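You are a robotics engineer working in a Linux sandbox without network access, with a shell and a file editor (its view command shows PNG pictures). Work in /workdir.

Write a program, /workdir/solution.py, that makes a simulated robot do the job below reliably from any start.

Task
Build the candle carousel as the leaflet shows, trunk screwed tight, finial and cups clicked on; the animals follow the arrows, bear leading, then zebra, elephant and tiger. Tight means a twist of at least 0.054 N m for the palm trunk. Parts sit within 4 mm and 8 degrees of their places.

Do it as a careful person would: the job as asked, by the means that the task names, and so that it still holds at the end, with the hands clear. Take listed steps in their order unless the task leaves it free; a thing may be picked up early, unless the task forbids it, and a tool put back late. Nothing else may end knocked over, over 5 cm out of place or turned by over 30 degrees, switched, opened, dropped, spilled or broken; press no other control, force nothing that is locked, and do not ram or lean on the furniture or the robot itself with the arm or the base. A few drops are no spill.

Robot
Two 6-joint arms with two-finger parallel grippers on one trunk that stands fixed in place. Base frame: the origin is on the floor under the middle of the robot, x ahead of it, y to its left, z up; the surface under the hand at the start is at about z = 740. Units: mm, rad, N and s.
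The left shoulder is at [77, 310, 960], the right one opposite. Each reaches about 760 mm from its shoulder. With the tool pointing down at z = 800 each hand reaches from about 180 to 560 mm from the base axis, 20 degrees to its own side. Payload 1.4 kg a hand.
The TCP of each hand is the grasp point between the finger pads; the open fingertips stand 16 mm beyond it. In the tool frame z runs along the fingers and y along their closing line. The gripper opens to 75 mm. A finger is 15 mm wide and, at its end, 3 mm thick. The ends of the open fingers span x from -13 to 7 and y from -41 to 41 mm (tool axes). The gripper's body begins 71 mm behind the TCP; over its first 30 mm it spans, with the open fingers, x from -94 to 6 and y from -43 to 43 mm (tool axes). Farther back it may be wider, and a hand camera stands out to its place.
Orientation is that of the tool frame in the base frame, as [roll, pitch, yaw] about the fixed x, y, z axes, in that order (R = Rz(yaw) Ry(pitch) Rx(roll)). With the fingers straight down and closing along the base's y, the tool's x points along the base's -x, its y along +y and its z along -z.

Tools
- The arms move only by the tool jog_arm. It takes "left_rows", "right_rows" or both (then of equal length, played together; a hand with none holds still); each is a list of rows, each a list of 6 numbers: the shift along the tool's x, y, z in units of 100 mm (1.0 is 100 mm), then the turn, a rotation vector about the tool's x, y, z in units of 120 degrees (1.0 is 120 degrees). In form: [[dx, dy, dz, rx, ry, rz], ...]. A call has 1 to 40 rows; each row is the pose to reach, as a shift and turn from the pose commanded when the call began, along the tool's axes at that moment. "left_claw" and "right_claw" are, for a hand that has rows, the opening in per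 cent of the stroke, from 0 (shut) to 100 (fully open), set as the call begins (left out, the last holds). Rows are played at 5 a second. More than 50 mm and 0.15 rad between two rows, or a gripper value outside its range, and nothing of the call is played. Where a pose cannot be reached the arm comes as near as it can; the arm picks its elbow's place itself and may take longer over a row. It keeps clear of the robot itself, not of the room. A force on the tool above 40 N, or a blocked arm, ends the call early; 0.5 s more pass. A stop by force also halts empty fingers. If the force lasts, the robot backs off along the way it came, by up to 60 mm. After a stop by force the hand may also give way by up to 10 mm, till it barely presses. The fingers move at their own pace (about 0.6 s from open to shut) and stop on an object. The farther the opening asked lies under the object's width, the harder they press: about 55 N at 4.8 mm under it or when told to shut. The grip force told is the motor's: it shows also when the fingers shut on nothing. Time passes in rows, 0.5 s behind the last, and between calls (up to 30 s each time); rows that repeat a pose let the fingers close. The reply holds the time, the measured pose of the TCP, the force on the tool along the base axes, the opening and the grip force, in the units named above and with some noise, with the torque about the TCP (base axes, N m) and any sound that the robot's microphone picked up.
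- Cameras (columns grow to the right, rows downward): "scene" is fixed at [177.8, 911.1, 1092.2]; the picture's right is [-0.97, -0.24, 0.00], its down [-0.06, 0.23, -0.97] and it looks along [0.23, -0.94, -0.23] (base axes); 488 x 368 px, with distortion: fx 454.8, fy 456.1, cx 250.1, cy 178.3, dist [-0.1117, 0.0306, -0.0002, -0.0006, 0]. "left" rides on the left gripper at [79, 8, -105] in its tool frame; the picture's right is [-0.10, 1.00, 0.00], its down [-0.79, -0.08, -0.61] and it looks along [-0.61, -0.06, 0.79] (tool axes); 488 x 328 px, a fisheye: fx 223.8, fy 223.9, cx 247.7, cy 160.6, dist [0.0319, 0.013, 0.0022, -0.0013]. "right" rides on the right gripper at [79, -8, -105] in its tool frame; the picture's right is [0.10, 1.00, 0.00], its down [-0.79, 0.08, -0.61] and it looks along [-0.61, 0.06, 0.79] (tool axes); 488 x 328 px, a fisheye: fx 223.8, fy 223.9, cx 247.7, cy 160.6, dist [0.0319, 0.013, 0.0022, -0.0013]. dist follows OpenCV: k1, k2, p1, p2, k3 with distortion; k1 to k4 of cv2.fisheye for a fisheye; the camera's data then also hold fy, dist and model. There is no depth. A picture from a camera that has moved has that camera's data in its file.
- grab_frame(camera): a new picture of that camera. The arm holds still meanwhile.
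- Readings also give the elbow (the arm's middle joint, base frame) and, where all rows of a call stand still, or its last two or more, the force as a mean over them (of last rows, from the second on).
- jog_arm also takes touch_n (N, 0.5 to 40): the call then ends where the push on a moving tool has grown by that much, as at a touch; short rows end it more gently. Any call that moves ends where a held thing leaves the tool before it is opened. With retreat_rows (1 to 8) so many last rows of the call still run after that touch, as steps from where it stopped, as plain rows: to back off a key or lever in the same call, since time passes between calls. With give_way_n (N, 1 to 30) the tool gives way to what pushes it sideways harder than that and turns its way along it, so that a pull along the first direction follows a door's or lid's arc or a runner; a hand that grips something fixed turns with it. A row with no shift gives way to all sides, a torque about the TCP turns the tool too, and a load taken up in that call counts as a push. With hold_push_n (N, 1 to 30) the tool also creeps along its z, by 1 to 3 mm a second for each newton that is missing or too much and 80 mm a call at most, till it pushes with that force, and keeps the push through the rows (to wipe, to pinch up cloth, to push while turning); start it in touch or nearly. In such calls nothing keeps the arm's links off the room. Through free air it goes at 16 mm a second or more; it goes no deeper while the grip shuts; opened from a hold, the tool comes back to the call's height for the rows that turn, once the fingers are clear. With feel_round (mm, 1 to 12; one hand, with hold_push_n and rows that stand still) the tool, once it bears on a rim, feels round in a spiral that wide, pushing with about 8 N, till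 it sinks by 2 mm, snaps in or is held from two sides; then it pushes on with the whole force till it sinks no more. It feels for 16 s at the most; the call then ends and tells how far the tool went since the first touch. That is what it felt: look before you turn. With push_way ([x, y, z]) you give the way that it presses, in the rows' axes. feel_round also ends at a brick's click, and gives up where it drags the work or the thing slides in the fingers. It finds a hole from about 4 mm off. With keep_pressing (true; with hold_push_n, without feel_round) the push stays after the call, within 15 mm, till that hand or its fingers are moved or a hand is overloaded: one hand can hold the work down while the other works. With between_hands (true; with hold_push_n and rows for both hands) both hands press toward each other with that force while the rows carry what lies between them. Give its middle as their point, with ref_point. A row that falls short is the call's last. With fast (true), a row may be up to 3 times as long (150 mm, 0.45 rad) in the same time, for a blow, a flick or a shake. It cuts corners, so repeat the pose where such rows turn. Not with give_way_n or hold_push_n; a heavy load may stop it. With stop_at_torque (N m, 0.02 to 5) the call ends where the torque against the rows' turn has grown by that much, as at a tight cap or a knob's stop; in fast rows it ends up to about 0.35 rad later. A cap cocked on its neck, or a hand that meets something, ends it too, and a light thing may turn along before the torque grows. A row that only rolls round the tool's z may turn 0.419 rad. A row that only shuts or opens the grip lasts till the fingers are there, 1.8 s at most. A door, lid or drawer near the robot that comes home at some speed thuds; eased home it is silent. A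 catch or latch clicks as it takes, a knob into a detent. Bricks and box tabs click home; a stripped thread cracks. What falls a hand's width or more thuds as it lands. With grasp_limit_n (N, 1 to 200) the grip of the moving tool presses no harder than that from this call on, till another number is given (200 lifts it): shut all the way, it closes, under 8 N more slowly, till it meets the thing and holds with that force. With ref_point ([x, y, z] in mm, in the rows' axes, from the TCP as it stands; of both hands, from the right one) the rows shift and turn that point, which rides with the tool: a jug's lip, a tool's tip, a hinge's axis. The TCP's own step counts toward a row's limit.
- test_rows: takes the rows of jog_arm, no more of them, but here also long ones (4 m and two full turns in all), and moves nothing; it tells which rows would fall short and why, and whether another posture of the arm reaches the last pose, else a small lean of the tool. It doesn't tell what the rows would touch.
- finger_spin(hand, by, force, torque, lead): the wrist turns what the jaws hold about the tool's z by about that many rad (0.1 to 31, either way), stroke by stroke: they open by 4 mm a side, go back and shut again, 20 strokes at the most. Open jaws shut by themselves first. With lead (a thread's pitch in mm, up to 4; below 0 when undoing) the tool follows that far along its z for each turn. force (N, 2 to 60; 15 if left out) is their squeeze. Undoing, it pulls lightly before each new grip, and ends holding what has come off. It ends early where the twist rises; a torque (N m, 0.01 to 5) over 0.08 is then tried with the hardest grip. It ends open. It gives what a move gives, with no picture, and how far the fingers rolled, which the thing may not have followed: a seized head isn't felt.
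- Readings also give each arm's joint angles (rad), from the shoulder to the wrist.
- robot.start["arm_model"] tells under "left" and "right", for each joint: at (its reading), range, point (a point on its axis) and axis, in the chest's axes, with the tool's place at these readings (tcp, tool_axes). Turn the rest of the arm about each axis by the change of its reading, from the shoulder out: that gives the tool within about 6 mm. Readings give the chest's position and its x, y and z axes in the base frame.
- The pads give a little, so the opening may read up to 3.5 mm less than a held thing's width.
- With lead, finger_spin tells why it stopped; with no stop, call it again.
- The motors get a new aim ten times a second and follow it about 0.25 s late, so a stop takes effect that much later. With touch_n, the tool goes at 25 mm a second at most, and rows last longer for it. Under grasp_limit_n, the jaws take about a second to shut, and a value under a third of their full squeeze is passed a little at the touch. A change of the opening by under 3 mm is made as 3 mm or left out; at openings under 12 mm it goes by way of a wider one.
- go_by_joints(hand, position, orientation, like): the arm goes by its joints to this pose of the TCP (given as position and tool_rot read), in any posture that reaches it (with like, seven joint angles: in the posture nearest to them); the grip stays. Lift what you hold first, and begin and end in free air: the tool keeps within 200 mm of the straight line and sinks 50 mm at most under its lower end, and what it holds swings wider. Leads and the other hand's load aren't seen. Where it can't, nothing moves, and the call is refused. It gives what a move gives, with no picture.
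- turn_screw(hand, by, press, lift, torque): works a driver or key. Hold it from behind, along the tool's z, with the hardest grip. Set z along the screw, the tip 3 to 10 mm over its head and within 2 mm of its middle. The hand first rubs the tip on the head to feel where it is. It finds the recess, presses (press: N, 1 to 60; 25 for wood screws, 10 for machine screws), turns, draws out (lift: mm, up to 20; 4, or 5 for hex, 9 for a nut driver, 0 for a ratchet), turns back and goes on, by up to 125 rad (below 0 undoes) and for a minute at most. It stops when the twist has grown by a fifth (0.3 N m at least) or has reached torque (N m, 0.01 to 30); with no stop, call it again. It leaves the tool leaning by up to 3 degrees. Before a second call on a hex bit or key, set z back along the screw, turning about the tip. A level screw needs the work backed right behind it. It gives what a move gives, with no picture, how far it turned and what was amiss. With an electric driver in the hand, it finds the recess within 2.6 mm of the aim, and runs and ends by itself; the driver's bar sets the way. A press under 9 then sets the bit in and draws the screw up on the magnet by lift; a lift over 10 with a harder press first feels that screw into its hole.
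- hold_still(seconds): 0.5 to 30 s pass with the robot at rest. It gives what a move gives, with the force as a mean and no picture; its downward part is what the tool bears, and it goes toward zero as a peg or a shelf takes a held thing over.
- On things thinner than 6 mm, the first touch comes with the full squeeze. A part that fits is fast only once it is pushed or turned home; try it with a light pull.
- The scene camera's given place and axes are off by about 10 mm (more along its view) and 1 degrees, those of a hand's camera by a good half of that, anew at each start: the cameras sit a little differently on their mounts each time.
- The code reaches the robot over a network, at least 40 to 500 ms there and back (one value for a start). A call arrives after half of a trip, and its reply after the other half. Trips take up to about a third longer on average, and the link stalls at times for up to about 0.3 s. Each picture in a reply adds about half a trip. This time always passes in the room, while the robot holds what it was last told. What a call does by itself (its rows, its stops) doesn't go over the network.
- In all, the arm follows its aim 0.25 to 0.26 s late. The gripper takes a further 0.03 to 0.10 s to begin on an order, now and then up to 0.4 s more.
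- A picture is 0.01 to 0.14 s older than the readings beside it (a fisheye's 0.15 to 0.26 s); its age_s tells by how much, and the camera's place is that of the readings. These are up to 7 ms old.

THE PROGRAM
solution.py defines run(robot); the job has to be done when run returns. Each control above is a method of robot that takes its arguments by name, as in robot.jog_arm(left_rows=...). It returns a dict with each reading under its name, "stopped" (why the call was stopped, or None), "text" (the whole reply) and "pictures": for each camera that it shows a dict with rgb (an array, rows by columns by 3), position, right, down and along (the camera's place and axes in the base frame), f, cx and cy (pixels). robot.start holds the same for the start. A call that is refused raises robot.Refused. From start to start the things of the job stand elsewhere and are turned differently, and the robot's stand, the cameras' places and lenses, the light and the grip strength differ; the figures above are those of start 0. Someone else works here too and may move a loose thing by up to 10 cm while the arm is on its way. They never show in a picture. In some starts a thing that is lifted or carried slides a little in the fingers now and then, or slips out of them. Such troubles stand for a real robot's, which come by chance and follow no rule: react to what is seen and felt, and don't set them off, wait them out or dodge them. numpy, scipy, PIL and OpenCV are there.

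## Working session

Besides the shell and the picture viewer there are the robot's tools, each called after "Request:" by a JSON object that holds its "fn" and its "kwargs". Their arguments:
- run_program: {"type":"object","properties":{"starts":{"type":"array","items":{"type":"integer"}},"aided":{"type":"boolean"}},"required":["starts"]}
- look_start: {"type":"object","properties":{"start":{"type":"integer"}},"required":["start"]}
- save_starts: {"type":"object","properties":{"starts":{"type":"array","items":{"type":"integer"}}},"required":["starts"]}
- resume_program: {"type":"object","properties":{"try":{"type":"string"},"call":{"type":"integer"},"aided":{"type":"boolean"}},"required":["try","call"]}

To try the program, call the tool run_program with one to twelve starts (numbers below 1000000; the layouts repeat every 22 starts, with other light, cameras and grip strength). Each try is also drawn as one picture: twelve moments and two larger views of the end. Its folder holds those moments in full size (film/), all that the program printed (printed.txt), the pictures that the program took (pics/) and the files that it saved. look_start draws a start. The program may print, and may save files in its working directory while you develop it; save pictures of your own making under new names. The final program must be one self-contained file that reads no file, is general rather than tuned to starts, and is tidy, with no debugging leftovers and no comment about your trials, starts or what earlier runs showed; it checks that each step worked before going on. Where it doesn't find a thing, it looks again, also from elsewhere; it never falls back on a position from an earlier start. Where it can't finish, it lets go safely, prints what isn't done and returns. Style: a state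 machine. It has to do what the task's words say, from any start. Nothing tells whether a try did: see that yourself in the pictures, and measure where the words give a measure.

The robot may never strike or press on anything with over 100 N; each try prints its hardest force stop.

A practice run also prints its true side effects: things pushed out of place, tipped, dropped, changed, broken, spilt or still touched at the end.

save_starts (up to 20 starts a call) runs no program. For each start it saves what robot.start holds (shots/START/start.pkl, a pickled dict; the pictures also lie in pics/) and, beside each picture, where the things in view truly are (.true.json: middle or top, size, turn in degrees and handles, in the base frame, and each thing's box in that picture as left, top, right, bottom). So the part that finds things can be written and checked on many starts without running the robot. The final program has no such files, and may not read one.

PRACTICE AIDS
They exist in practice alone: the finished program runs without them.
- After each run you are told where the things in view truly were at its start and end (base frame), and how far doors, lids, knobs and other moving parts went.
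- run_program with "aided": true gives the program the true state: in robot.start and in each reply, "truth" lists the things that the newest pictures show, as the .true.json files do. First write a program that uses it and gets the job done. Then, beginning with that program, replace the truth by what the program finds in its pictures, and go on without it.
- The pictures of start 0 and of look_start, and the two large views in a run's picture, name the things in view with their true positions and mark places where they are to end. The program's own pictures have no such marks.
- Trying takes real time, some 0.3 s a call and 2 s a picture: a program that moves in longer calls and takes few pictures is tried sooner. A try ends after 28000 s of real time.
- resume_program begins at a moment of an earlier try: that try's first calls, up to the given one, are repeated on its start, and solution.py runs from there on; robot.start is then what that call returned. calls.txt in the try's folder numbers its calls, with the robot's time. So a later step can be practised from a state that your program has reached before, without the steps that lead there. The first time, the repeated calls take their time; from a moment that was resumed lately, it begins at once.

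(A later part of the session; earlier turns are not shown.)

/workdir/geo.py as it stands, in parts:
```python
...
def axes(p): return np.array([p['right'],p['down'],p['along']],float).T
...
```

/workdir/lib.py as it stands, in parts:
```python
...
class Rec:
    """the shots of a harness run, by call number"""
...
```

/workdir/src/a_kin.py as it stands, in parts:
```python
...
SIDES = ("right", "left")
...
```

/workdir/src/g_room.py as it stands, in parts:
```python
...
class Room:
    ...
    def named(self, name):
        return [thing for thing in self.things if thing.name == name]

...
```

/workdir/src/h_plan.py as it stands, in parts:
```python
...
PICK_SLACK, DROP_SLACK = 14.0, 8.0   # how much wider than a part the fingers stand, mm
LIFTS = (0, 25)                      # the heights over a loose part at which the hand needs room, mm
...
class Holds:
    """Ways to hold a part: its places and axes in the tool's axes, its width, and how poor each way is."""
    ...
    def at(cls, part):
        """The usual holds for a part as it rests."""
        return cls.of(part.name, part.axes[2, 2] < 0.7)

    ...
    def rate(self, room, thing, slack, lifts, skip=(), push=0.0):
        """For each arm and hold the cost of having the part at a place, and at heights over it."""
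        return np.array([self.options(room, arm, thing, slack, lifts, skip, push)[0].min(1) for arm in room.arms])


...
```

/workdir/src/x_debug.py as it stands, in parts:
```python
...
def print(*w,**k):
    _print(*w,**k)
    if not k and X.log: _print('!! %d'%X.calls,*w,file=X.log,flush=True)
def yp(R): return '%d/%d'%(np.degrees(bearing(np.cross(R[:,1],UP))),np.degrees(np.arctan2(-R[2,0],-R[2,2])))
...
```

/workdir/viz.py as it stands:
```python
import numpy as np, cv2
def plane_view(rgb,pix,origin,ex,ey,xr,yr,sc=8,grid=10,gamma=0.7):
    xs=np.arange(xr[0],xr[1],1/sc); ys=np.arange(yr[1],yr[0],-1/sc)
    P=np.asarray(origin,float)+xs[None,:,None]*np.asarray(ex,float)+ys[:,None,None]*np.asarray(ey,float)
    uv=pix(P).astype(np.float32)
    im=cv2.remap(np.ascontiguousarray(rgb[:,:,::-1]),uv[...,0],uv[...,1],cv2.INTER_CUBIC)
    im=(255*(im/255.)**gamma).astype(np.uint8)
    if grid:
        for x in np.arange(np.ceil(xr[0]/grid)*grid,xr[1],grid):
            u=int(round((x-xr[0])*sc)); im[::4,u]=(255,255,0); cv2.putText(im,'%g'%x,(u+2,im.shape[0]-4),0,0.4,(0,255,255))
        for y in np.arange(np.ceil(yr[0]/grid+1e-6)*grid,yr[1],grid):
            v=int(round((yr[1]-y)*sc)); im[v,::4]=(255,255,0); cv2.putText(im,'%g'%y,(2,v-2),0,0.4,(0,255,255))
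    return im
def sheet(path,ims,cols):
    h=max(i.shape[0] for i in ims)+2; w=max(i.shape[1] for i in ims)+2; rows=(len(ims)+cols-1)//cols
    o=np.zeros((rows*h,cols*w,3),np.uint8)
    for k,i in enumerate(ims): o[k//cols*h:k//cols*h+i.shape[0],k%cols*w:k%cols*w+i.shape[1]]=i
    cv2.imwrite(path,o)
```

```bash
cd /workdir && cat > h24.py <<'E'
from lib import *
import lib,time
R=Rec('057_start135')
for call in (916,926,932):
    room=R.room(call)
    part=[t for t in room.named('cup') if not t.seat][0]
    print(call,part.position,part.axes[:,2],part in room.fetched)
    holds=Holds.at(part); start=holds.rate(room,part,PICK_SLACK,LIFTS)
    for side,row in zip(*np.nonzero(np.isfinite(start))): print('  ',SIDES[side],lib.yp(holds.axes[row].T),holds.positions[row],start[side,row])
print([(t.name,t.position) for t in room.things if not t.seat])
for c in sorted(R.by):
    if 916<c<933: print(c,R.by[c]['tag'],[(t['centre'],t['tilt']) for t in R.by[c]['truth'] if 'cup' in t['name']])
E
python h24.py; cat see.py | head -30
```

```text
916 [735.87  56.92 739.85] [ 0. -0.  1.] False
   left 0/59 [24.02  0.   24.  ] 5.073349769190317
926 [734.75  57.45 738.99] [ 0.04 -0.03  1.  ] False
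932 [732.22  58.85 739.43] [ 0.09 -0.05  0.99] False
   left 0/65 [22.35  0.   20.72] 5.207168235999051
   left 0/65 [23.56  0.   17.99] 6.601265576419315
   left 0/65 [25.06  0.   21.99] 5.264492010342014
[('base', array([ 500.52, -180.43,  739.93])), ('rack', array([542.85,  36.02, 740.07])), ('candle', array([590.68,  61.16, 747.88])), ('candle', array([540.5 ,  61.3 , 747.89])), ('candle', array([490.34,  61.38, 747.9 ])), ('candle', array([440.32,  61.36, 747.84])), ('cup', array([732.22,  58.85, 739.43]))]
921 pick [([446.0, -124.0, 773.0], 0), ([557.0, -233.0, 773.0], 0)]
923 pick [([446.0, -124.0, 773.0], 0), ([557.0, -233.0, 773.0], 0)]
925 pick [([446.0, -124.0, 773.0], 0), ([557.0, -233.0, 773.0], 0)]
929 pick [([446.0, -124.0, 773.0], 0), ([557.0, -233.0, 773.0], 0)]
931 pick [([446.0, -124.0, 773.0], 0), ([557.0, -233.0, 773.0], 0)]
# see.py run name call n [call n ...] : close-ups round the believed thing, with full pictures
from lib import *
R=Rec(sys.argv[1]); name=sys.argv[2]; ims=[]
for a in sys.argv[3:]:
    c,n=(a.split(':')+['3'])[:2]
    for s in R.before(int(c),int(n)):
        if name=='full': ims.append(label(s.rgb[...,::-1],s.call)); continue
        T=[t for t in s.things if t.name==name]+([s.held] if s.held is not None and s.held.name==name else []); T.sort(key=lambda t:norm(t.position-s.tcp))
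        if T: ims.append(label(overlay(s,T[:1],half=max(35,norm(np.ptp(T[0].shape.box,axis=0))*0.7),px=300),s.call))
sheet('v/a.png',ims,3 if name=='full' else 6 if len(ims)>9 else 3)
```

```bash
cd /workdir && cat src/e_see.py
```

```text
# ------------------------------------------------------------ finding things

ANIMALS = ("bear", "zebra", "elephant", "tiger")
PAINTS_OF = {"base": ["brown"], "rack": ["pine"], "turntable": ["pine", "brass"], "fan": ["pine", "red"], "crown": ["green"],
             "trunk": ["brown"], "candle": ["red"], "collar": ["brass"], "finial": ["brass"], "cup": ["brass"],
             "bear": ["brown"], "zebra": ["white"], "elephant": ["grey"], "tiger": ["orange"]}
# The tilts about its x and about its y, in degrees, at which a part can rest beside upright.
FALLEN = {"collar": ([90], []), "cup": ([67, 108, 180], []), "finial": ([85], []), "candle": ([90], []), "trunk": ([90], []),
          "bear": ([-87, 87], [73, -88, 184]), "zebra": ([-87, 87], [78, -86, 208]),
          "elephant": ([-87, 87], [82, -85, 189]), "tiger": ([-87, 87], [75, -80, 178])}
TOPS = {"rack": [RACK_TOP, RACK_FLOOR], "base": [BASE_TOP], "turntable": [DISC_TOP]}
FOLDS = {"base": 4, "turntable": 4, "fan": 8, "crown": 6}   # how often a part repeats itself round its axis
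WIDE_PARTS, LEANS = ("turntable", "fan", "crown"), (0.15, 0.3)   # these may lie partly on another, leaning by about so many rad
GOOD_MATCH, CLEAR_MATCH, SURE_MATCH = 0.42, 0.56, 0.72


def resting(name, spot, axes, floor=TABLE):
    """A part lying or standing on a floor with its middle over a spot."""
    thing = Thing(name, [0, 0, 0], axes)
    return thing.moved(np.r_[spot[:2] - thing.middle()[:2], floor - thing.bounds()[0][2] - 1])


def attitudes(name):
    """The axes with which a part can rest; upright comes first."""
    rolls, pitches = FALLEN.get(name, ([], []))
    return [*rot_x(np.radians([0] + rolls)), *rot_y(np.radians(pitches))]


def spun(thing, step):
    """A part that repeats itself round its axis, in all the turns that look different."""
    return [thing.moved(axes=thing.axes @ rot_z(angle)) for angle in np.arange(0, 2 * np.pi / FOLDS[thing.name], step)]


def or_leaning(seen, shots, others):
    """A fit as it is or, if it is a poor one of a wide part, a better one with a side of the part up on something."""
    if seen.name not in WIDE_PARTS or seen.match > CLEAR_MATCH:
        return seen
    poses = [pose.moved(np.r_[pose.position[:2], TABLE + lean * pose.shape.box[1, 0]], turn(lean * heading(way)) @ pose.axes)
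             for pose in spun(seen.moved(axes=np.eye(3)), 0.4) for lean in LEANS for way in np.arange(8) * np.pi / 4]
    leaning = max((fit(pose, shots, doubt(4, 0.15, 2, 0.05), others) for pose in poses), key=lambda other: other.match)
    return leaning if leaning.match > max(seen.match + 0.1, CLEAR_MATCH) else seen


def or_tumbled(seen, shots, others, floor, yaws=np.arange(12) * np.pi / 6):
    """A fit as it is or, if it is no sure one of a small part, a clearly better one with the part resting in another way."""
    if seen.name not in FALLEN or seen.match > SURE_MATCH:
        return seen
    poses = [resting(seen.name, seen.middle(), rot_z(yaw) @ axes, floor) for axes in attitudes(seen.name)
             for yaw in yaws[:1 if is_round(seen.name, axes) else None]]
    fits = [fit(pose, shots, doubt(3, 0.0 if is_round(pose.name, pose.axes) else 0.25, 0.8, 0.04 * (pose.axes[2, 2] < 0.9)), others)
            for pose in poses]
    tumbled = max(fits, key=lambda other: other.match)
    trace("tumbled", seen.name, seen.match, tumbled.match, tumbled.axes[:, 2], overlap(tumbled, shots), overlap(seen, shots))
    return tumbled if tumbled.match > max(seen.match + 0.08, CLEAR_MATCH) and overlap(tumbled, shots) > 0.8 * overlap(seen, shots) else seen


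def is_round(name, axes):
    """Whether a part that rests so looks the same from all sides."""
    return name not in (*ANIMALS, *FOLDS, "rack") and abs(axes[2, 2]) > 0.98


def nearest_shots(shots, point, count):
    seeing = [shot for shot in shots if in_view(shot, point[None])[0]]
    return sorted(seeing, key=lambda shot: norm(shot.place - point))[:count]


def floors_at(spot, things, name):
    """The heights on which a part could rest at a spot; an animal fits into none of the rack's holes."""
    floors, bare = [], True
    for thing in things:
        if thing.name in TOPS:
            gap = thing.distance(np.array([[*spot[:2], thing.position[2] + 6]]), 10)[0]
            floors += [thing.position[2] + top for top in TOPS[thing.name][:1 if name in ANIMALS else None] if gap < 5]
            bare &= gap > -5
    return floors + [TABLE] * bool(bare)


@cache
def template(name, attitude):
    """Points on top of what is painted of a resting part, and points in a band around that."""
    thing = resting(name, np.zeros(2), attitudes(name)[attitude], 0.0)
    thing.shape = Shape(thing.shape.solids[1]) if name in ANIMALS and attitude else thing.shape
    low, high = thing.bounds()
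    cell = np.sqrt(np.prod((high - low)[:2])) / 10
    pad = 3 * cell + 4
    grid = np.stack(np.meshgrid(*(np.arange(a - pad, b + pad, cell) for a, b in zip(low[:2], high)),
                                np.arange(1, high[2], 1.5), indexing="ij"), -1)
    inside = thing.distance(grid.reshape(-1, 3), 5).reshape(grid.shape[:3]) < 0.8
    tops = np.concatenate([grid[:, :, 0, :2], (inside * grid[..., 2]).max(2, keepdims=True) - 2], -1)
    off = ndimage.distance_transform_edt(~inside.any(2)) * cell
    band = tops[(off > 3) & (off < 4 + 2 * cell)]
    band[:, 2] = np.median(tops[off == 0, 2])
    return tops[off == 0], band


def silhouette(shot, things):
    mask = np.zeros(shot.rgb.shape[:2], np.uint8)
    for thing in things:
        for skin in thing.shape.skins:
            cv2.fillConvexPoly(mask, np.int32(16 * cv2.convexHull(np.float32(shot.pixels(thing.point(skin))))), 1, shift=4)
    return mask


def overlap(thing, shots):
    """How well a thing's outline and the patch of its paint cover each other in some pictures, from 0 to 1."""
    shares = []
    for shot in shots:
        outline = silhouette(shot, [thing])
        around = cv2.distanceTransform(1 - outline, cv2.DIST_L2, 3) < 0.4 * np.sqrt(outline.sum())
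        painted = sum(paint_numbers(shot) == PAINT_NUMBER[paint] for paint in PAINTS_OF[thing.name]).astype(np.uint8)
        painted = cv2.erode(cv2.dilate(painted, disc(3)), disc(2))[around & ~shot.covered] > 0
        inside = outline[around & ~shot.covered] > 0
        shares.append((painted & inside).sum() / max((painted | inside).sum(), 1))
    return np.median(shares) if shares else 0.0


class Chart:
    """Which paints the pictures agree on, over a patch of the table and at several heights.

    A thorough chart also tries the ways of resting that the paints speak less for.
    """

    CELL = np.array([3.0, 3.0, 8.0])

    def __init__(self, shots, low, high, thorough=False):
        self.shots, self.thorough = shots, thorough
        self.corner = np.r_[low, TABLE + 5]
        self.grid = np.stack(np.meshgrid(*map(np.arange, self.corner, np.r_[high, TABLE + 62], self.CELL), indexing="ij"), -1)
        self.votes = votes(shots, self.grid)

    def covers(self, point):
        return (point[:2] > self.corner[:2] + 15).all() and (point[:2] < self.grid[-1, -1, 0, :2] - 15).all()

    def field(self, name, known):
        """The votes for a part's paints, but for those that known things account for."""
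        field = sum(self.votes[paint] for paint in PAINTS_OF[name])
        for thing in known:
            if set(PAINTS_OF[thing.name]) & set(PAINTS_OF[name]):
                outline = cv2.convexHull(((thing.point(thing.shape.skin) - self.corner) / self.CELL)[:, 1::-1].round().astype(np.int32))
                field[ndimage.binary_dilation(cv2.fillConvexPoly(np.zeros(field.shape[:2], np.uint8), outline, 1))] = 0
        return field

    def peaks(self, field, size, count):
        """The middles of the strongest patches of some size."""
        blur = [size / 4 / self.CELL[0]] * 2 + [0]
        height = (ndimage.gaussian_filter(field, blur) - ndimage.gaussian_filter(field, np.multiply(blur, 2.2))).max(2)
        top = (height == ndimage.maximum_filter(height, int(size / self.CELL[0]) | 1)) & (height > 0.04)
        return self.grid[top][np.argsort(-height[top])[:count], 0]

    def poses(self, name, field, spot, known):
        """The ways a part could rest near a spot, each with how well the paints bear it out."""
        rng, found = np.random.default_rng(0), []
        for attitude, axes in enumerate(attitudes(name)):
            on, band = template(name, attitude)
            points, size = np.vstack([on, band]), np.ptp(on[:, :2])
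            weights = np.r_[np.full(len(on), 1 / len(on)), np.full(len(band), -1 / len(band))]
            yaws = [0.0] if is_round(name, axes) or name in FOLDS else QUARTERS
            for floor in floors_at(spot, known, name):
                for yaw in yaws:
                    best = np.r_[spot[:2], yaw]
                    for spread in (1.0, 0.4, 0.15):
                        tries = best + spread * rng.uniform(-1, 1, (100, 3)) * [size / 4, size / 4, 0.7 * (len(yaws) > 1)]
                        places = points @ rot_z(tries[:, 2]).mT + np.insert(tries[:, None, :2], 2, floor, axis=2)
                        cells = np.clip(np.round((places - self.corner) / self.CELL).astype(int), 0, np.array(field.shape) - 1)
                        scores = field[tuple(np.moveaxis(cells, -1, 0))] @ weights
                        best = tries[scores.argmax()]
                    pose = resting(name, best, rot_z(best[2]) @ axes, floor)
                    found.append((scores.max() * (1 if (attitude == 0) != (name == "finial") else 0.7), pose))
        return sorted(found, key=lambda pair: -pair[0])

    def rated(self, seen, floor):
        """Notes on a fit how well it suits the paints, how likely it is in all, and what it rests on."""
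        seen.floor, seen.score = floor, overlap(seen, nearest_shots(self.shots, seen.middle(), 6))
        seen.merit = seen.match + seen.score - 0.1 * (seen.axes[2, 2] < 0.98 and seen.name != "finial")
        return seen

    def sighting(self, pose, known, rise):
        spin = 0.0 if is_round(pose.name, pose.axes) else 0.07 if pose.name in (*FOLDS, "rack") else 0.2
        seen = fit(pose, nearest_shots(self.shots, pose.middle(), 6), doubt(2.5, spin, rise), known)
        return self.rated(seen, pose.bounds()[0][2] + 1)

    def find(self, names, known, rise=0.5):
        """The parts of these names that can be made out beside the known things."""
        sightings = []
        for name in dict.fromkeys(names):
            field = self.field(name, known)
            alike = sum(PAINTS_OF[other] == PAINTS_OF[name] for other in names)
            size = np.sqrt(np.prod(np.ptp(template(name, 0)[0][:, :2], axis=0)))
            spots = [self.poses(name, field, spot, known) for spot in self.peaks(field, size, alike + 10)]
            for poses in sorted(spots, key=lambda poses: -poses[0][0])[:alike + 3]:
                likely = max(0.7 * poses[0][0], 0.4 * max(other[0][0] for other in spots), 0.1)
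                first = [(poses[0][0], pose) for pose in spun(poses[0][1], 0.2)] if name in FOLDS else poses[:4]
                here = [self.sighting(pose, known, rise) for score, pose in first if score > likely]
                sightings += here
                if here and name in WIDE_PARTS and max(seen.score for seen in here) > 0.5:
                    best = max(here, key=lambda seen: seen.match)
                    sightings.append(self.rated(or_leaning(best, nearest_shots(self.shots, best.middle(), 6), known), best.floor))
                elif here and name in FALLEN and self.thorough and max(seen.match for seen in here) < SURE_MATCH:
                    more = [self.sighting(pose, known, rise) for score, pose in poses[1:] if score > 0.3 * poses[0][0]]
                    sightings += [seen for seen in more if seen.match > CLEAR_MATCH]
        self.sightings = sightings  # DBG
        return assign(names, [seen for seen in sightings if seen.match > 0.4])


def assign(names, sightings):
    """The best choice of one sighting for each name, no two of them at one place."""
    places = []
    for seen in sorted(sightings, key=lambda seen: -seen.merit):
        place = next((p for p in places if norm((p[0].middle() - seen.middle())[:2]) < 17), None)
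        if place is None:
            places.append(place := [])
        place.append(seen)
    table = [[next((seen for seen in place if seen.name == name), None) for place in places] for name in names]
    gains = np.array([[max(seen.merit - 0.9, 0) if seen else 0 for seen in row] for row in table])
    return [table[i][j] for i, j in zip(*optimize.linear_sum_assignment(gains, maximize=True)) if gains[i, j] > 0]


def refit_all(things, shots, rise):
    for thing in things:
        prior = doubt(2, 0.0 if is_round(thing.name, thing.axes) else 0.05, rise)
        thing.take(fit(thing, nearest_shots(shots, thing.middle(), 8), prior, [t for t in things if t is not thing]))


def level_by(things, shots, calibrations):
    """Levels the arms' frames by where things were found to rest, and sets those on their floors."""
    floors = np.array([thing.floor for thing in things])
    feet = np.array([[*thing.middle()[:2], thing.bounds()[0][2] + 1] for thing in things])
    level(shots, calibrations, feet - np.outer(floors - TABLE, UP))
    for thing in things:
        thing.position = thing.position + (thing.floor - thing.bounds()[0][2] - 1) * UP
    refit_all(things, shots, 0.3)


class Clutter:
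    """Whatever the pictures show on and beside the table that is no part of the job."""

    CELL, LOW_THINGS = 6.0, 130.0
    CORNER, END = np.array([60.0, -690.0, TABLE + 2]), np.array([900.0, 660.0, TABLE + 480])

    def __init__(self, shots, things):
        def numbers(shot):
            return np.where(cv2.dilate(silhouette(shot, things), disc(4)), PAINT_NUMBER["table"], paint_numbers(shot))

        xs, ys, zs = map(np.arange, self.CORNER, self.END, [self.CELL] * 3)
        levels = np.arange(0, 170, 12.0)
        seen = votes(shots, np.stack(np.meshgrid(xs, ys, zs[0] + levels, indexing="ij"), -1), numbers)
        through = seen.pop("table")
        bare = through[..., 0] > 0.3
        front = np.argmax(bare[:, np.abs(ys) < 400].mean(1) > 0.7)
        wall = np.argmax(bare[front + 5:front + 65].mean(0) > 0.5)
        self.front = xs[front]
        taken = ndimage.binary_opening(~bare, np.ones((3, 3)), border_value=1)
        taken[:front + 3] = taken[:, :wall + 2] = False
        blobs, count = ndimage.label(taken)
        taken &= (ndimage.mean(sum(seen.values())[..., 0], blobs, range(count + 1)) > 0.15)[blobs]
        blocked = np.cumprod(through < 0.4, 2).sum(2) * taken
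        tall = ndimage.binary_opening(blocked == len(levels), np.ones((5, 5)), border_value=1) & taken
        tall &= (xs > self.front + 390)[:, None]
        tall = ndimage.binary_propagation(tall & (xs > self.front + 520)[:, None], mask=tall)
        self.heights = ndimage.grey_dilation(np.minimum(12.0 * blocked, self.LOW_THINGS), 3)
        self.heights[ndimage.binary_dilation(tall, iterations=2, mask=taken)] = self.heights[:, :wall] = np.inf
        self.field = np.float32(ndimage.distance_transform_edt(zs - TABLE > self.heights[..., None]) - 0.5) * self.CELL

    def distance(self, points, limit):
        cells = ((points - self.CORNER) / self.CELL).clip(0, np.array(self.field.shape) - 1).T
        distance = self.field[tuple(np.int32(cells + 0.5))].astype(float)
        near = distance < limit + self.CELL
        distance[near] = ndimage.map_coordinates(self.field, cells[:, near], order=1)
        return np.minimum(distance, limit)
```

```bash
cd /workdir && python see.py 057_start135 cup 931:5 && grep -n "fetch\| plan " runs/057_start135/log.txt | cut -c1-200; sed -n 1,80p src/e_fit.py | head -0
```

```text
23:  64 plan collar [ 347.7 -153.4  740. ] 2.77 start 1.78 right 0/20 [ 4.6  0.  19.5] -> [ 560.  -133.4  757.9]
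41:  105 plan turntable [ 624.  -386.1  740. ] 1.47 start 1.05 right 0/25 [10.6  0.  29.7] -> [ 561.2 -132.4  773.9]
59:  145 plan bear [ 396.7 -276.8  740.1] 15.47 start 1.18 left 180/55 [19.7  0.  16.8] -> [ 576.  -100.7  777.9]
65:  155 plan bear [ 396.9 -274.7  741.3] 11.52 start 2.80 right 0/20 [ 8.2  0.  29.6] -> [ 592.1 -149.   777.9]
84:  200 plan zebra [ 419.5 -131.4  740.1] 1.12 start 0.48 right 0/14 [ 6.2  0.  30.2] -> [ 545.6 -164.5  777.9]
101:  240 plan elephant [338.7  54.6 740.2] 1.25 start 0.64 right 180/14 [ 6.2  0.  30.2] -> [ 530.3 -114.6  777.9]
130:  307 plan tiger [436.4 146.5 740.1] 5.04 start 3.08 left 180/45 [18.5  0.  28. ] -> [ 579.  -100.9  777.9]
148:  349 plan trunk [646.6  11.  748.3] 0.61 start 0.35 right 0/50 [46.   0.  41.6] -> [ 559.2 -131.9  807.9]
204:  511 plan crown [ 343.1 -383.6  739.9] 3.69 start 2.17 right 0/29 [11.   0.  27.5] -> [ 561.9 -129.8  877.9]
226:  550 plan fan [ 475.2 -410.4  740. ] 3.25 start 1.74 right 0/29 [13.5  0.  31.8] -> [ 559.4 -133.3  899.9]
248:  589 fetch finial [656.3  94.2 749. ] 12.03 start 5.83 left width 30.00 hold 8.19 -> [349.3  21.5 749. ]
257:  618 plan finial [350.8  21.5 749. ] 4.24 start 2.01 right 0/90 [17.  0. 11.] -> [ 559.3 -133.   928.9]
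278:  663 grip plan finial 1.79 right 0/29 [ 7.7  0.  20.4]
286:  677 plan cup [381.2 -39.7 739.8] 2.83 start 1.68 left 0/55 [21.3  0.  21.9] -> [505.  -78.4 757.9]
321:  763 grip plan cup 4.04 right 0/-40 [-16.7   0.   26.9]
329:  779 plan cup [ 330.1 -106.9  739.9] 3.94 start 2.54 right 0/55 [21.3  0.  21.9] -> [ 504.2 -188.   757.9]
348:  824 grip plan cup 3.57 right 0/-35 [-14.9   0.   28.3]
356:  839 grip plan cup 2.33 right 0/59 [22.5  0.  20. ]
363:  859 plan cup [316.  -33.7 740. ] 4.81 start 2.14 right 0/-40 [-16.7   0.   26.9] -> [ 555.  -233.   757.9]
381:  898 grip plan cup 4.05 right 0/-45 [-18.4   0.   25.4]
390:  916 plan cup [735.9  56.9 739.9] 12.20 start 5.07 left 0/59 [24.  0. 24.] -> [ 555.2 -124.8  757.9]
396:  926 fetch cup [734.8  57.4 739. ] 15.12 start 9.04 left width 21.00 hold 7.80 -> [375. -60. 740.]
402:  932 plan cup [732.2  58.9 739.4] inf start inf right 0/-50 [-16.1   0.   25.8] -> [ 555.2 -124.8  757.9]
406:  933 plan cup [732.2  58.9 739.4] inf start inf right 0/-50 [-16.1   0.   25.8] -> [ 555.2 -124.8  757.9]
410:  934 plan cup [732.2  58.9 739.4] inf start inf right 0/-50 [-16.1   0.   25.8] -> [ 555.2 -124.8  757.9]
414:  935 plan cup [732.2  58.9 739.4] inf start inf right 0/-50 [-16.1   0.   25.8] -> [ 555.2 -124.8  757.9]
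418:  936 plan cup [732.2  58.9 739.4] inf start inf right 0/-50 [-16.1   0.   25.8] -> [ 555.2 -124.8  757.9]
422:  937 plan cup [732.2  58.9 739.4] inf start inf right 0/-50 [-16.1   0.   25.8] -> [ 555.2 -124.8  757.9]
426:  938 plan cup [732.2  58.9 739.4] inf start inf right 0/-50 [-16.1   0.   25.8] -> [ 555.2 -124.8  757.9]
430:  939 plan cup [732.2  58.9 739.4] inf start inf right 0/-50 [-16.1   0.   25.8] -> [ 555.2 -124.8  757.9]
434:  940 plan cup [732.2  58.9 739.4] inf start inf right 0/-50 [-16.1   0.   25.8] -> [ 555.2 -124.8  757.9]
438:  941 plan cup [732.2  58.9 739.4] inf start inf right 0/-50 [-16.1   0.   25.8] -> [ 555.2 -124.8  757.9]
442:  942 plan cup [732.2  58.9 739.4] inf start inf right 0/-50 [-16.1   0.   25.8] -> [ 555.2 -124.8  757.9]
446:  943 plan cup [732.2  58.9 739.4] inf start inf right 0/-50 [-16.1   0.   25.8] -> [ 555.2 -124.8  757.9]
450:  944 plan cup [732.2  58.9 739.4] inf start inf right 0/-50 [-16.1   0.   25.8] -> [ 555.2 -124.8  757.9]
454:  945 plan cup [732.2  58.9 739.4] inf start inf right 0/-50 [-16.1   0.   25.8] -> [ 555.2 -124.8  757.9]
458:  946 plan cup [732.2  58.9 739.4] inf start inf right 0/-50 [-16.1   0.   25.8] -> [ 555.2 -124.8  757.9]
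462:  947 plan cup [732.2  58.9 739.4] inf start inf right 0/-50 [-16.1   0.   25.8] -> [ 555.2 -124.8  757.9]
```

View /workdir/v/a.png

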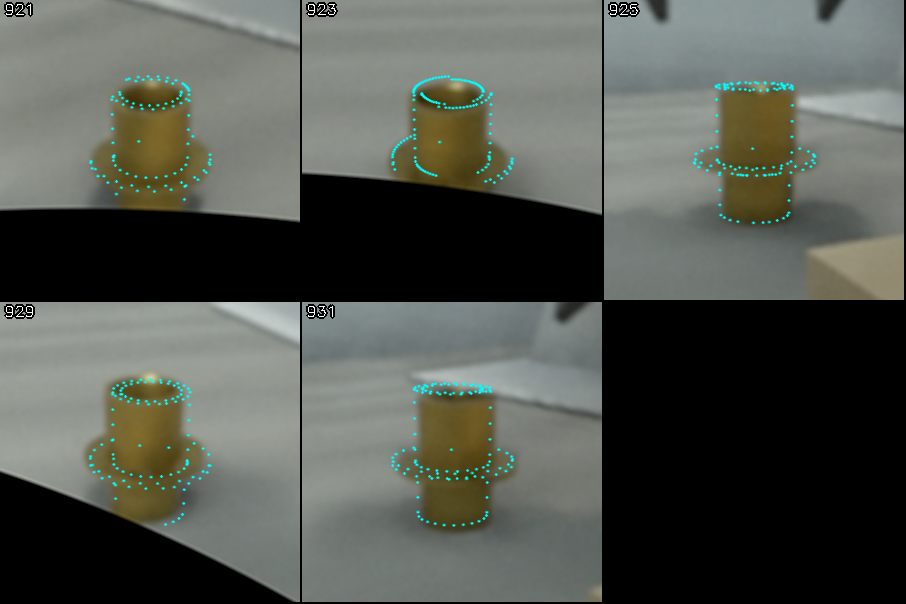

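```bash
cd /workdir && cat src/e_fit.py
```

```text
# -------------------------------------------- fitting shapes to the pictures

TONES = np.array([[0.35, 0.45, 0.2], [1.3, -1.3, 0], [0.0, 1.0, -1.0]], np.float32)   # lightness and two hues
SAMPLE = 0.5                                                                          # pixels
SWELL = 0.4                                                                           # pixels
SPREAD = np.random.default_rng(0).normal(size=(1200, 6))


def sample(image, pixels):
    pixels = pixels.astype(np.float32)
    flat = cv2.remap(image, pixels[..., 0].reshape(len(pixels), -1), pixels[..., 1].reshape(len(pixels), -1),
                     cv2.INTER_LINEAR, borderMode=cv2.BORDER_REPLICATE)
    return flat.reshape(pixels.shape[:-1] + image.shape[2:])


def in_view(shot, points):
    """Which points lie inside the picture and are not behind the hand."""
    pixels = np.round(shot.pixels(points)).astype(int)
    inside = ((pixels > 2) & (pixels < shot.lens.size - 3)).all(-1)
    pixels = np.clip(pixels, 0, shot.lens.size - 1)
    in_hand = (points - shot.tcp) @ shot.tool
    before_fingers = (norm(in_hand) < 70) & ((np.abs(in_hand[..., 1]) < shot.width / 2 + 1.5) | (in_hand[..., 0] > FINGER_FRONT))
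    return inside & (~shot.covered[pixels[..., 1], pixels[..., 0]] | before_fingers)


def unhidden(place, points, things):
    """Which points none of the things hides from a camera's place."""
    seen, ways = np.ones(len(points), bool), unit(place - points)
    for thing in things:
        offsets = thing.middle() - points
        aside = offsets - ways * np.clip((offsets * ways).sum(1), 0, SIGHT_STEPS[-1])[:, None]
        rows = np.flatnonzero(seen & (norm(aside) < norm(np.ptp(thing.shape.box, axis=0)) / 2))
        if len(rows):
            seen[rows] = ~thing.hides(points[rows], ways[rows])
    return seen


def visible_edges(shot, thing, others):
    """The middles and runs of the bits of a thing's edges that a picture shows, and for its outline the way outward."""
    edges = thing.shape.edges
    to_camera = (shot.place - thing.position) @ thing.axes - edges[:, 0]
    facing = np.einsum("nki,ni->nk", edges[:, 2:], to_camera) > 0
    rim = facing[:, 0] != facing[:, 1]
    edges, rim = (rows[rim | (facing[:, 0] & thing.shape.sharp)] for rows in (edges, rim))
    points = thing.point(edges[:, 0])
    keep = in_view(shot, points)
    stride = keep.sum() // 260 + 1
    edges, points, rim = edges[keep][::stride] @ thing.axes.T, points[keep][::stride], rim[keep][::stride]
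    outward = unit(edges[:, 2] + edges[:, 3])
    keep = unhidden(shot.place, points + 0.3 * outward, [thing] + others)
    return points[keep], stride * edges[keep, 1], (outward * rim[:, None])[keep]


class Trace:
    """How sharply a picture changes on short lines across the edges that a thing would show there."""

    def __init__(self, shot, points, runs, outward, pivot, reach):
        sight = points.mean(0) - shot.place
        self.wobble = linalg.block_diag(shot.doubt + (0.2 + 0.002 * norm(sight)) ** 2 * np.eye(3) + 0.012 ** 2 * np.outer(sight, sight),
                                        SWELL ** 2)
        self.scale = shot.lens.focal[0] / norm(sight)  # DBG
        pixels = shot.pixels(points)
        run = shot.pixels(points + runs / 2) - shot.pixels(points - runs / 2)
        along = unit(run)
        self.across = along[:, ::-1] * [1, -1]
        self.weights = np.minimum(norm(run), 3.0) / 3
        shifts = np.stack([((shot.pixels(points + 0.1 * e) - pixels) * self.across).sum(1) for e in np.eye(3)], 1) * 10
        self.slopes = np.c_[shifts, np.cross(points - pivot, shifts), np.sign((shifts * outward).sum(1))]
        self.offsets = np.arange(-reach, reach + SAMPLE / 2, SAMPLE)
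        lines = pixels[:, None] + self.across[:, None] * self.offsets[:, None]
        colour = sum(sample(shot.rgb, lines + k * along[:, None]).astype(np.float32) for k in (-1, 0, 1)) / 3
        change = norm(ndimage.gaussian_filter1d(np.log(colour + 25) @ TONES.T, 1.3, axis=1, order=1)) / SAMPLE
        self.strength = change / (change + 0.07)
        self.strength[sample(shot.covered.view(np.uint8), lines) > shot.covered.view(np.uint8)[
            tuple(np.round(pixels[:, ::-1]).astype(int).T)][:, None]] = 0.2
        middle = self.strength[:, 1:-1]
        rise, fall = middle - self.strength[:, :-2], middle - self.strength[:, 2:]
        clarity = ((rise > 0) & (fall >= 0)) * np.clip(middle - 0.15, 0, 0.45) / 0.45
        peaks = np.arange(len(middle))[:, None], np.argsort(-clarity, axis=1)[:, :int(reach / 3) + 2]
        self.clarity, rise, fall = clarity[peaks], rise[peaks], fall[peaks]
        self.places = self.offsets[peaks[1] + 1] + SAMPLE / 2 * np.clip((rise - fall) / np.maximum(rise + fall, 1e-6), -1, 1)

    def scores(self, steps, blur):
        """How well the edges would lie after each of some small moves."""
        table = ndimage.gaussian_filter1d(self.strength, blur / SAMPLE, axis=1)
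        table -= ndimage.gaussian_filter1d(self.strength, (2 * blur + 1.5) / SAMPLE, axis=1)
        rows = np.arange(len(table))[::2]
        index = (steps @ self.slopes[rows, :6].T / SAMPLE).astype(np.float32) + np.float32(len(self.offsets) / 2)
        return table.take(index.clip(0, len(self.offsets) - 1).astype(np.int32) + rows * len(self.offsets)) @ self.weights[rows]

    def nearest(self, step, width):
        """For each line the offset of the edge nearest to where a move puts it, and how clear that edge is."""
        merit = self.clarity * np.exp(-0.5 * ((self.places - (self.slopes @ step)[:, None]) / width) ** 2)
        best = np.arange(len(merit)), merit.argmax(1)
        return self.places[best], merit[best]

    def equations(self, step, width):
        """Normal equations for the move, from the edges nearest to where a move puts them."""
        offsets, merit = self.nearest(step, width)
        weighted = self.slopes.T * merit * self.weights / 0.6 ** 2
        return weighted @ self.slopes, weighted @ offsets


def refine(traces, step, stiffness, total):
    """Pulls a move onto the edges; gives merit, move and stiffness.

    Each picture may sit a little off, and may show the outline a little swollen or shrunk.
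    """
    free, moves = [0, 1, 2, 6], np.zeros((len(traces), 7))
    moves[:, :6] = step
    for width in (1.5, 1.0, 0.8):
        normals, targets = map(np.array, zip(*(t.equations(move, width) for t, move in zip(traces, moves))))
        give = np.linalg.inv(normals[:, free][..., free] + np.linalg.inv([t.wobble for t in traces]))
        ease = normals[:, :6, free] @ give
        normal = (normals[:, :6, :6] - ease @ normals[:, free, :6]).sum(0) + stiffness
        step = np.linalg.solve(normal, (targets[:, :6] - np.matvec(ease, targets[:, free])).sum(0) - stiffness @ total)
        moves[:] = np.r_[step, 0]
        moves[:, free] += np.matvec(give, targets[:, free] - normals[:, free, :6] @ step)
    refine.fat = np.mean([m[6] / t.scale for m, t in zip(moves, traces)])  # DBG
    return sum(t.nearest(move, 0.8)[1] @ t.weights for t, move in zip(traces, moves)), step, normal


def doubt(shift, turn_z=0.0, rise=None, tilt=0.0):
    """A covariance of a pose: shifts in mm, turns in rad."""
    return np.diag([shift, shift, shift if rise is None else rise, tilt, tilt, turn_z]) ** 2 + 1e-10 * np.eye(6)


def fit(thing, shots, prior, others=(), pivot=None):
    """The pose near a thing's own that suits the pictures best.

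    The result carries its covariance and its match: the share of its edges that the pictures bear out.
    """
    pivot = thing.middle() if pivot is None else pivot
    root, stiffness = np.linalg.cholesky(prior), np.linalg.inv(prior)
    total, posed = np.zeros(6), thing.moved()
    posed.match, posed.evidence, posed.covariance = 0.0, 0.0, prior
    for search in (1.0, 0.25, 0.0):
        centre = pivot + total[:3]
        traces = []
        for shot in shots:
            points, runs, outward = visible_edges(shot, posed, list(others))
            if len(points) >= 8:
                scale = shot.lens.focal[0] / norm(points - shot.place).min()
                swing = np.sqrt(prior.diagonal()[:3].max() + prior.diagonal()[3:].max() * norm(points - centre).max() ** 2)
                traces.append(Trace(shot, points, runs, outward, centre, np.ceil(4 + min(2.5 * search * swing * scale, 26))))
        if not traces:
            return posed
        starts = [np.zeros(6)]
        if search:
            steps = search * SPREAD[:int(search * len(SPREAD))] @ root.T
            lines = np.vstack([t.slopes[:, :6] for t in traces])
            apart = lines.T @ lines / len(lines)
            scores = sum(t.scores(steps, np.clip(search * np.sqrt(np.trace(apart @ prior)) / 5, 0.4, 1.5)) for t in traces)
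            for _ in range(5 if search == 1 else 2):
                starts.append(steps[np.argmax(scores)])
                scores[((steps - starts[-1]) @ apart * (steps - starts[-1])).sum(1) < 1.5] = -np.inf
        merit, step, normal = max((refine(traces, start, stiffness, total) for start in starts),
                                  key=lambda r: r[0] * (1 - 0.01 * (total + r[1]) @ stiffness @ (total + r[1])))
        total += step
        posed = thing.moved(pivot + total[:3] + turn(total[3:]) @ (thing.position - pivot), turn(total[3:]) @ thing.axes)
        posed.evidence = sum(t.weights.sum() for t in traces)
        posed.match, posed.covariance = merit / posed.evidence, np.linalg.inv(normal)
        posed.fat = refine.fat  # DBG
    return posed


def best_fit(guesses, shots, others=(), pivot=None):
    """Fits poses, each with its doubt; a later one has to suit clearly better to be taken."""
    best = None
    for pose, prior in guesses:
        seen = fit(pose, shots, prior, others, pivot)
        if best is None or seen.match > best.match + 0.05:
            best = seen
    return best
```

```bash
cd /workdir && sed -n 91,180p runs/057_start129/log.txt | grep -v "sight candle\|sight rack\|watched" | cut -c1-200; echo =====; sed -n 92,150p runs/057_start131/log.txt | grep -v "sight candle\|sight rack" | cut -c1-200; echo ====; sed -n 65,100p runs/057_start136/log.txt | grep -v "sight candle\|sight rack" | cut -c1-200
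```

```text
  217 INJECT drop zebra [432.1 154.7 869.9] row 4 13
!! 220 insert: the held thing left the tool (injected)
220 t371 cpu55 RECOVER zebra
!! 221 the zebra has slipped out of the fingers
223 t375 cpu55 SEARCH 
  233 sight elephant [360.6  76.8 740.7] moved [ 1.1 -0.1  0.4] [ 0.   0.  -0.6] 0.82 348.44
  233 sight tiger [356.    7.6 740.4] moved [ 1.2 -0.6  0.2] [0.  0.  0.3] 0.78 269.70
  233 sight cup [429.4 149.6 739.7] moved [ 1.4 -0.5 -0.1] [0. 0. 0.] 0.74 343.35
  233 sight cup [515.9 177.4 739.9] moved [ 2.1 -0.1  0. ] [-0.  0. -0.] 0.74 286.05
  233 found zebra [445.2 154.7 747.3] [ 1.  -0.1  0.1] 0.65 0.40
233 t394 cpu61 PLAN zebra
  233 plan zebra [445.2 154.7 747.3] 23.96 start 2.83 left -90/95 [29.4 -2.5 11.1] -> ('rest', array([362.8, -30.8, 748. ]))
233 t394 cpu67 PICK zebra
  244 sight zebra [443.8 155.2 748.5] moved [-1.4  0.5  1.2] [-0.4  4.1 -1.3] 0.78 630.41
  250 gripped zebra [-1.2 -0.2 -0.2] 15.00 [ 0.6 -0.5  2.4] |T [458.0, 161.0, 749.0] 92 [466.3 151.4 748.1] -9/3
  252 in hand 15.00 [ 2.7 -1.   3.9] [ 0.7 -7.3 -2. ] 0.31 views 0 total [ 2.7 -1.   3.9] -7.33
252 t434 cpu68 SET_DOWN zebra
  259 in hand 15.00 [-0.1 -0.   8.4] [  1.1 -12.6   0.4] 0.34 views 1 total [-0.1 -0.   8.4] -12.63
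264 t457 cpu68 PLAN zebra
  264 plan zebra [362.3 -30.6 748. ] 11.91 start 3.17 left -90/55 [24.4 -2.5 27.1] -> ('rest', array([345., -90., 740.]))
264 t457 cpu74 PICK zebra
  271 sight zebra [368.2 -33.  746.6] moved [ 5.9 -2.3 -1.4] [-0.4  2.4 -3.4] 0.29 372.71
!! 271 pick: the zebra is not where it was
271 t472 cpu74 RECOVER zebra
272 t474 cpu74 SEARCH 
  282 sight elephant [358.9  77.1 741. ] moved [-0.6  0.2  0.7] [0.  0.  0.1] 0.72 276.43
  282 sight tiger [354.4   8.7 741. ] moved [-0.5  0.6  0.8] [-0.  0. -0.] 0.68 452.90
  282 sight cup [ 357.7 -160.1  739.9] moved [-0.1  1.3 -0. ] [-0. -0. -0.] 0.72 160.52
  282 found zebra [379.7 -45.  747.6] [-1.   0.3  0.1] 0.61 0.40
282 t494 cpu77 PLAN zebra
  282 fetch zebra [379.7 -45.  747.6] 19.93 start 10.02 left width 39.00 hold 13.87 -> [ 353.7 -111.   748. ]
284 t503 cpu78 PICK zebra
  296 sight zebra [380.3 -45.8 750. ] moved [ 0.6 -0.8  2.3] [-2.6 -7.1 -0.7] 0.76 653.90
  300 gripped zebra [-0.5  0.1  0.5] 29.10 [ 0.1 -0.2 -0.4] |T [358.0, -47.0, 747.0] 94 [358.6 -39.2 748.2] -14/23
  302 in hand 29.10 [  0.7  -2.9 -10.8] [ -0.6 -11.9   3.6] 0.49 views 0 total [  0.7  -2.9 -10.8] -11.88
302 t529 cpu78 SET_DOWN zebra
!! 302 set_down: no room for the left hand at the zebra
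302 t529 cpu78 RECOVER zebra
  309 in hand 29.10 [ 1.  -0.7  9.8] [-1.  12.8  1.2] 0.43 views 1 total [ 1.7 -3.6 -0.9] 0.92
315 t552 cpu79 PLAN zebra
  315 plan zebra [354.5 -65.3 748. ] 24.37 start 3.85 right 90/-85 [-26.4   2.5  15.9] -> ('rest', array([362.8, -30.8, 748. ]))
317 t563 cpu85 PICK zebra
  324 sight zebra [348.1 -67.9 750.7] moved [-6.4 -2.6  2.7] [-7.2 -2.2 -9.2] 0.68 435.45
  331 gripped zebra [-0.8 -1.3 -0.4] 28.60 [ 0.3 -0.8 -0.4] |T [336.0, -48.0, 748.0] 93 [341.6 -46.1 748.9] -73/9
  333 in hand 28.60 [ 1.4 -1.3  0.8] [-1.1  1.4  3.7] 0.43 views 0 total [ 1.4 -1.3  0.8] 1.36
333 t584 cpu85 SET_DOWN zebra
  340 in hand 28.60 [-0.7  0.   0.8] [-1.6  0.   0.9] 0.44 views 1 total [ 0.7 -1.3  1.7] 1.40
345 t606 cpu85 PLAN zebra
  345 plan zebra [363.  -30.8 748. ] 11.91 start 3.17 left -90/55 [24.4 -2.5 27.1] -> ('rest', array([345., -90., 740.]))
347 t616 cpu91 PICK zebra
  354 sight zebra [365.7 -39.5 749.5] moved [ 2.7 -8.7  1.6] [ 1.8 -4.2 -8.6] 0.81 342.37
!! 362 pick: the fingers shut to 0 mm on the zebra
362 t640 cpu92 RECOVER zebra
363 t641 cpu92 PLAN zebra
  363 plan zebra [365.7 -39.5 749.5] 12.45 start 2.71 right 90/-40 [-16.5   2.5  32.4] -> ('rest', array([345., -90., 740.]))
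365 t654 cpu98 PICK zebra
  372 sight zebra [366.8 -39.2 746.6] moved [ 1.1  0.3 -2.9] [-8.1 10.1 -4.1] 0.45 312.77
!! 372 pick: the zebra is not where it was
372 t662 cpu98 RECOVER zebra
373 t664 cpu98 SEARCH 
  382 sight elephant [358.6  77.9 740.8] moved [-0.9  1.   0.5] [-0.   0.   0.3] 0.77 191.46
  382 sight tiger [355.2  11.  741. ] moved [0.3 2.8 0.8] [ 0.  -0.   3.8] 0.67 449.21
  382 sight cup [ 357.8 -160.3  739.8] moved [ 0.   1.  -0.1] [-0. -0. -0.] 0.73 237.94
  382 found zebra [386.8 -50.4 747.5] [-0.7  0.7  0.1] 0.63 0.43
382 t679 cpu103 PLAN zebra
  382 plan zebra [386.8 -50.4 747.5] 23.82 start 3.30 right 90/-85 [-26.4   2.5  15.9] -> ('rest', array([362.8, -30.8, 748. ]))
382 t679 cpu109 PICK zebra
  393 tumbled zebra 0.70 0.70 [-0.7  0.7 -0.1] 0.41 0.41
  393 sight zebra [387.9 -49.8 750.2] moved [1.1 0.6 2.7] [-5.  -5.8  0.4] 0.70 649.14
!! 398 pick: the fingers shut to 0 mm on the zebra
398 t722 cpu115 RECOVER zebra
399 t723 cpu115 PLAN zebra
  399 plan zebra [387.9 -49.8 750.2] 25.01 start 3.69 left 90/-90 [-26.5   2.5  13.5] -> ('rest', array([362.8, -30.8, 748. ]))
401 t735 cpu122 PICK zebra
  413 tumbled zebra 0.18 0.28 [-0.   1.   0.3] 0.23 0.14
  413 sight zebra [389.4 -51.6 751.1] moved [ 1.5 -1.8  0.9] [-3.1  0.6  4. ] 0.18 626.17
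!! 413 pick: the zebra is not where it was
413 t752 cpu127 RECOVER zebra
=====
  233 INJECT drop zebra [ 407.9 -212.3  833.7] row 5 11
!! 236 insert: the held thing left the tool (injected)
236 t412 cpu58 RECOVER zebra
!! 237 the zebra has slipped out of the fingers
239 t416 cpu58 SEARCH 
  250 sight crown [ 329.3 -327.4  740. ] moved [1.1 0.1 0.1] [0.  0.  0.1] 0.87 215.43
  250 sight tiger [ 361.2 -150.6  741. ] moved [0.7 0.6 0.7] [0.  0.  0.1] 0.77 337.60
  250 sight cup [ 373.9 -215.3  740.2] moved [0.6 0.3 0.3] [ 0. -0.  0.] 0.77 380.50
  250 found zebra [388.6 -76.  747.8] [ 0.5 -0.9  0.1] 0.66 0.44
250 t438 cpu62 PLAN zebra
  250 plan zebra [388.6 -76.  747.8] 15.05 start 4.49 right 90/-45 [-18.3   2.5  30.8] -> ('rest', array([ 405., -300.,  740.]))
250 t438 cpu69 PICK zebra
  261 sight zebra [387.4 -77.9 749.2] moved [-1.2 -1.9  1.4] [6.4 3.6 3.6] 0.76 677.47
!! 261 pick: no room for the right hand at the zebra
261 t465 cpu69 RECOVER zebra
262 t468 cpu69 PLAN zebra
  262 plan zebra [387.4 -77.9 749.2] 24.81 start 4.05 right -90/100 [29.1 -2.5  8.6] -> ('rest', array([369.9,  24.5, 748. ]))
262 t468 cpu76 PICK zebra
  274 sight zebra [388.7 -76.4 748.4] moved [ 1.3  1.5 -0.8] [-2.7 -0.9 -0.6] 0.75 704.67
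!! 281 pick: the fingers shut to 0 mm on the zebra
281 t507 cpu77 RECOVER zebra
282 t509 cpu77 PLAN zebra
  282 plan zebra [388.7 -76.4 748.4] 24.82 start 4.08 right 90/-75 [-25.5   2.5  20.7] -> ('rest', array([382.1,  39.9, 748. ]))
282 t509 cpu84 PICK zebra
  294 tumbled zebra 0.25 0.38 [-0.4 -0.9  0.1] 0.30 0.21
  294 sight zebra [392.1 -68.9 748.9] moved [3.4 7.5 0.5] [ 3.  -2.4 -6.9] 0.25 691.33
!! 294 pick: the zebra is not where it was
294 t535 cpu89 RECOVER zebra
295 t542 cpu89 SEARCH 
  304 sight tiger [ 360.5 -150.5  740.8] moved [0.1 0.7 0.6] [ 0.  0. -0.] 0.76 497.44
  304 sight cup [357.7 -16.6 740. ] moved [0.2 0.9 0.1] [ 0.  0. -0.] 0.76 329.98
  304 found zebra [404.5 -46.6 747.5] [-0.5 -0.8  0.1] 0.61 0.44
304 t559 cpu94 PLAN zebra
  304 plan zebra [404.5 -46.6 747.5] 14.16 start 4.56 right 90/-35 [-14.6   2.5  33.9] -> ('rest', array([ 405., -300.,  740.]))
304 t559 cpu102 PICK zebra
  315 sight zebra [404.5 -47.1 749.4] moved [-0.1 -0.5  1.9] [ 5.7 -3.8  0.5] 0.73 603.03
!! 315 pick: the zebra is not where it was
315 t588 cpu102 RECOVER zebra
316 t591 cpu102 SEARCH 
  325 sight cup [357.6 -16.8 740.2] moved [0.1 0.6 0.3] [ 0.  0. -0.] 0.76 346.63
  325 found zebra [404.2 -46.6 747.6] [-0.5 -0.8  0.1] 0.63 0.44
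325 t606 cpu107 PLAN zebra
  325 plan zebra [404.2 -46.6 747.6] 17.14 start 7.53 right 90/-35 [-14.6   2.5  33.9] -> ('rest', array([ 405., -300.,  740.]))
325 t606 cpu114 PICK zebra
  336 sight zebra [404.3 -47.2 748.7] moved [ 0.  -0.5  1.1] [ 5.6 -3.5  0.2] 0.74 606.74
!! 336 pick: the zebra is not where it was
336 t636 cpu115 RECOVER zebra
337 t638 cpu115 SEARCH 
====
  157 INJECT drop bear [525.3 -39.2 836.9] row 7 10
!! 160 insert: the held thing left the tool (injected)
160 t240 cpu53 RECOVER bear
!! 161 the bear has slipped out of the fingers
163 t244 cpu53 SEARCH 
  172 sight trunk [647.7  54.1 748.7] moved [-2.2  0.9  0.3] [ 0.  0. -0.] 0.80 290.86
  172 sight cup [424.5 -92.3 740. ] moved [-0.7  0.8  0.2] [-0.  0.  0.] 0.71 158.13
172 t256 cpu60 SEARCH 
  246 sight fan [ 525.1 -361.   740. ] moved [ 0.1  0.7 -0. ] [-0.  0. -0.] 0.84 718.87
  246 sight crown [ 416.  -226.3  739.6] moved [-0.4  0.3 -0.2] [-0.  0. -0.] 0.84 569.88
  246 sight trunk [649.6  52.9 749. ] moved [-0.3 -0.2  0.6] [ 0.  0. -0.] 0.84 371.98
  246 sight zebra [ 417.8 -338.7  740.6] moved [0.2 0.8 0.4] [ 0.   0.  -0.5] 0.73 473.50
  246 sight elephant [381.3 -10.7 740.6] moved [-0.5  0.6  0.5] [ 0.  -0.  -0.1] 0.74 400.22
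  246 sight tiger [450.3 182.3 741.1] moved [-0.3 -0.4  0.9] [0. 0. 0.] 0.77 573.37
  246 sight finial [ 735.6 -173.8  748.4] moved [-0.8  0.4 -0.5] [ 0.  -0.2  0.1] 0.84 152.36
  246 sight cup [425.  -92.3 739.9] moved [-0.1  0.8  0.1] [ 0. -0. -0.] 0.76 352.38
  246 sight cup [370.1 -74.7 740.1] moved [-0.7  0.8  0.2] [ 0. -0. -0.] 0.78 362.14
  246 sight cup [563.2 195.9 739.8] moved [-0.2 -0.3 -0.1] [ 0. -0.  0.] 0.75 295.24
  246 sight cup [701.2 192.1 739.8] moved [ 0.3 -0.  -0.1] [-0.  0. -0.] 0.78 255.36
246 t413 cpu73 SEARCH 
  298 sight fan [ 525.4 -361.   739.9] moved [ 0.4  0.7 -0.1] [-0.  0. -0.] 0.88 716.04
  298 sight crown [ 416.7 -225.7  739.6] moved [ 0.3  0.9 -0.3] [-0.   0.  -0.1] 0.87 597.73
  298 sight trunk [649.   52.8 749.2] moved [-0.9 -0.3  0.8] [0. 0. 0.] 0.84 263.21
```

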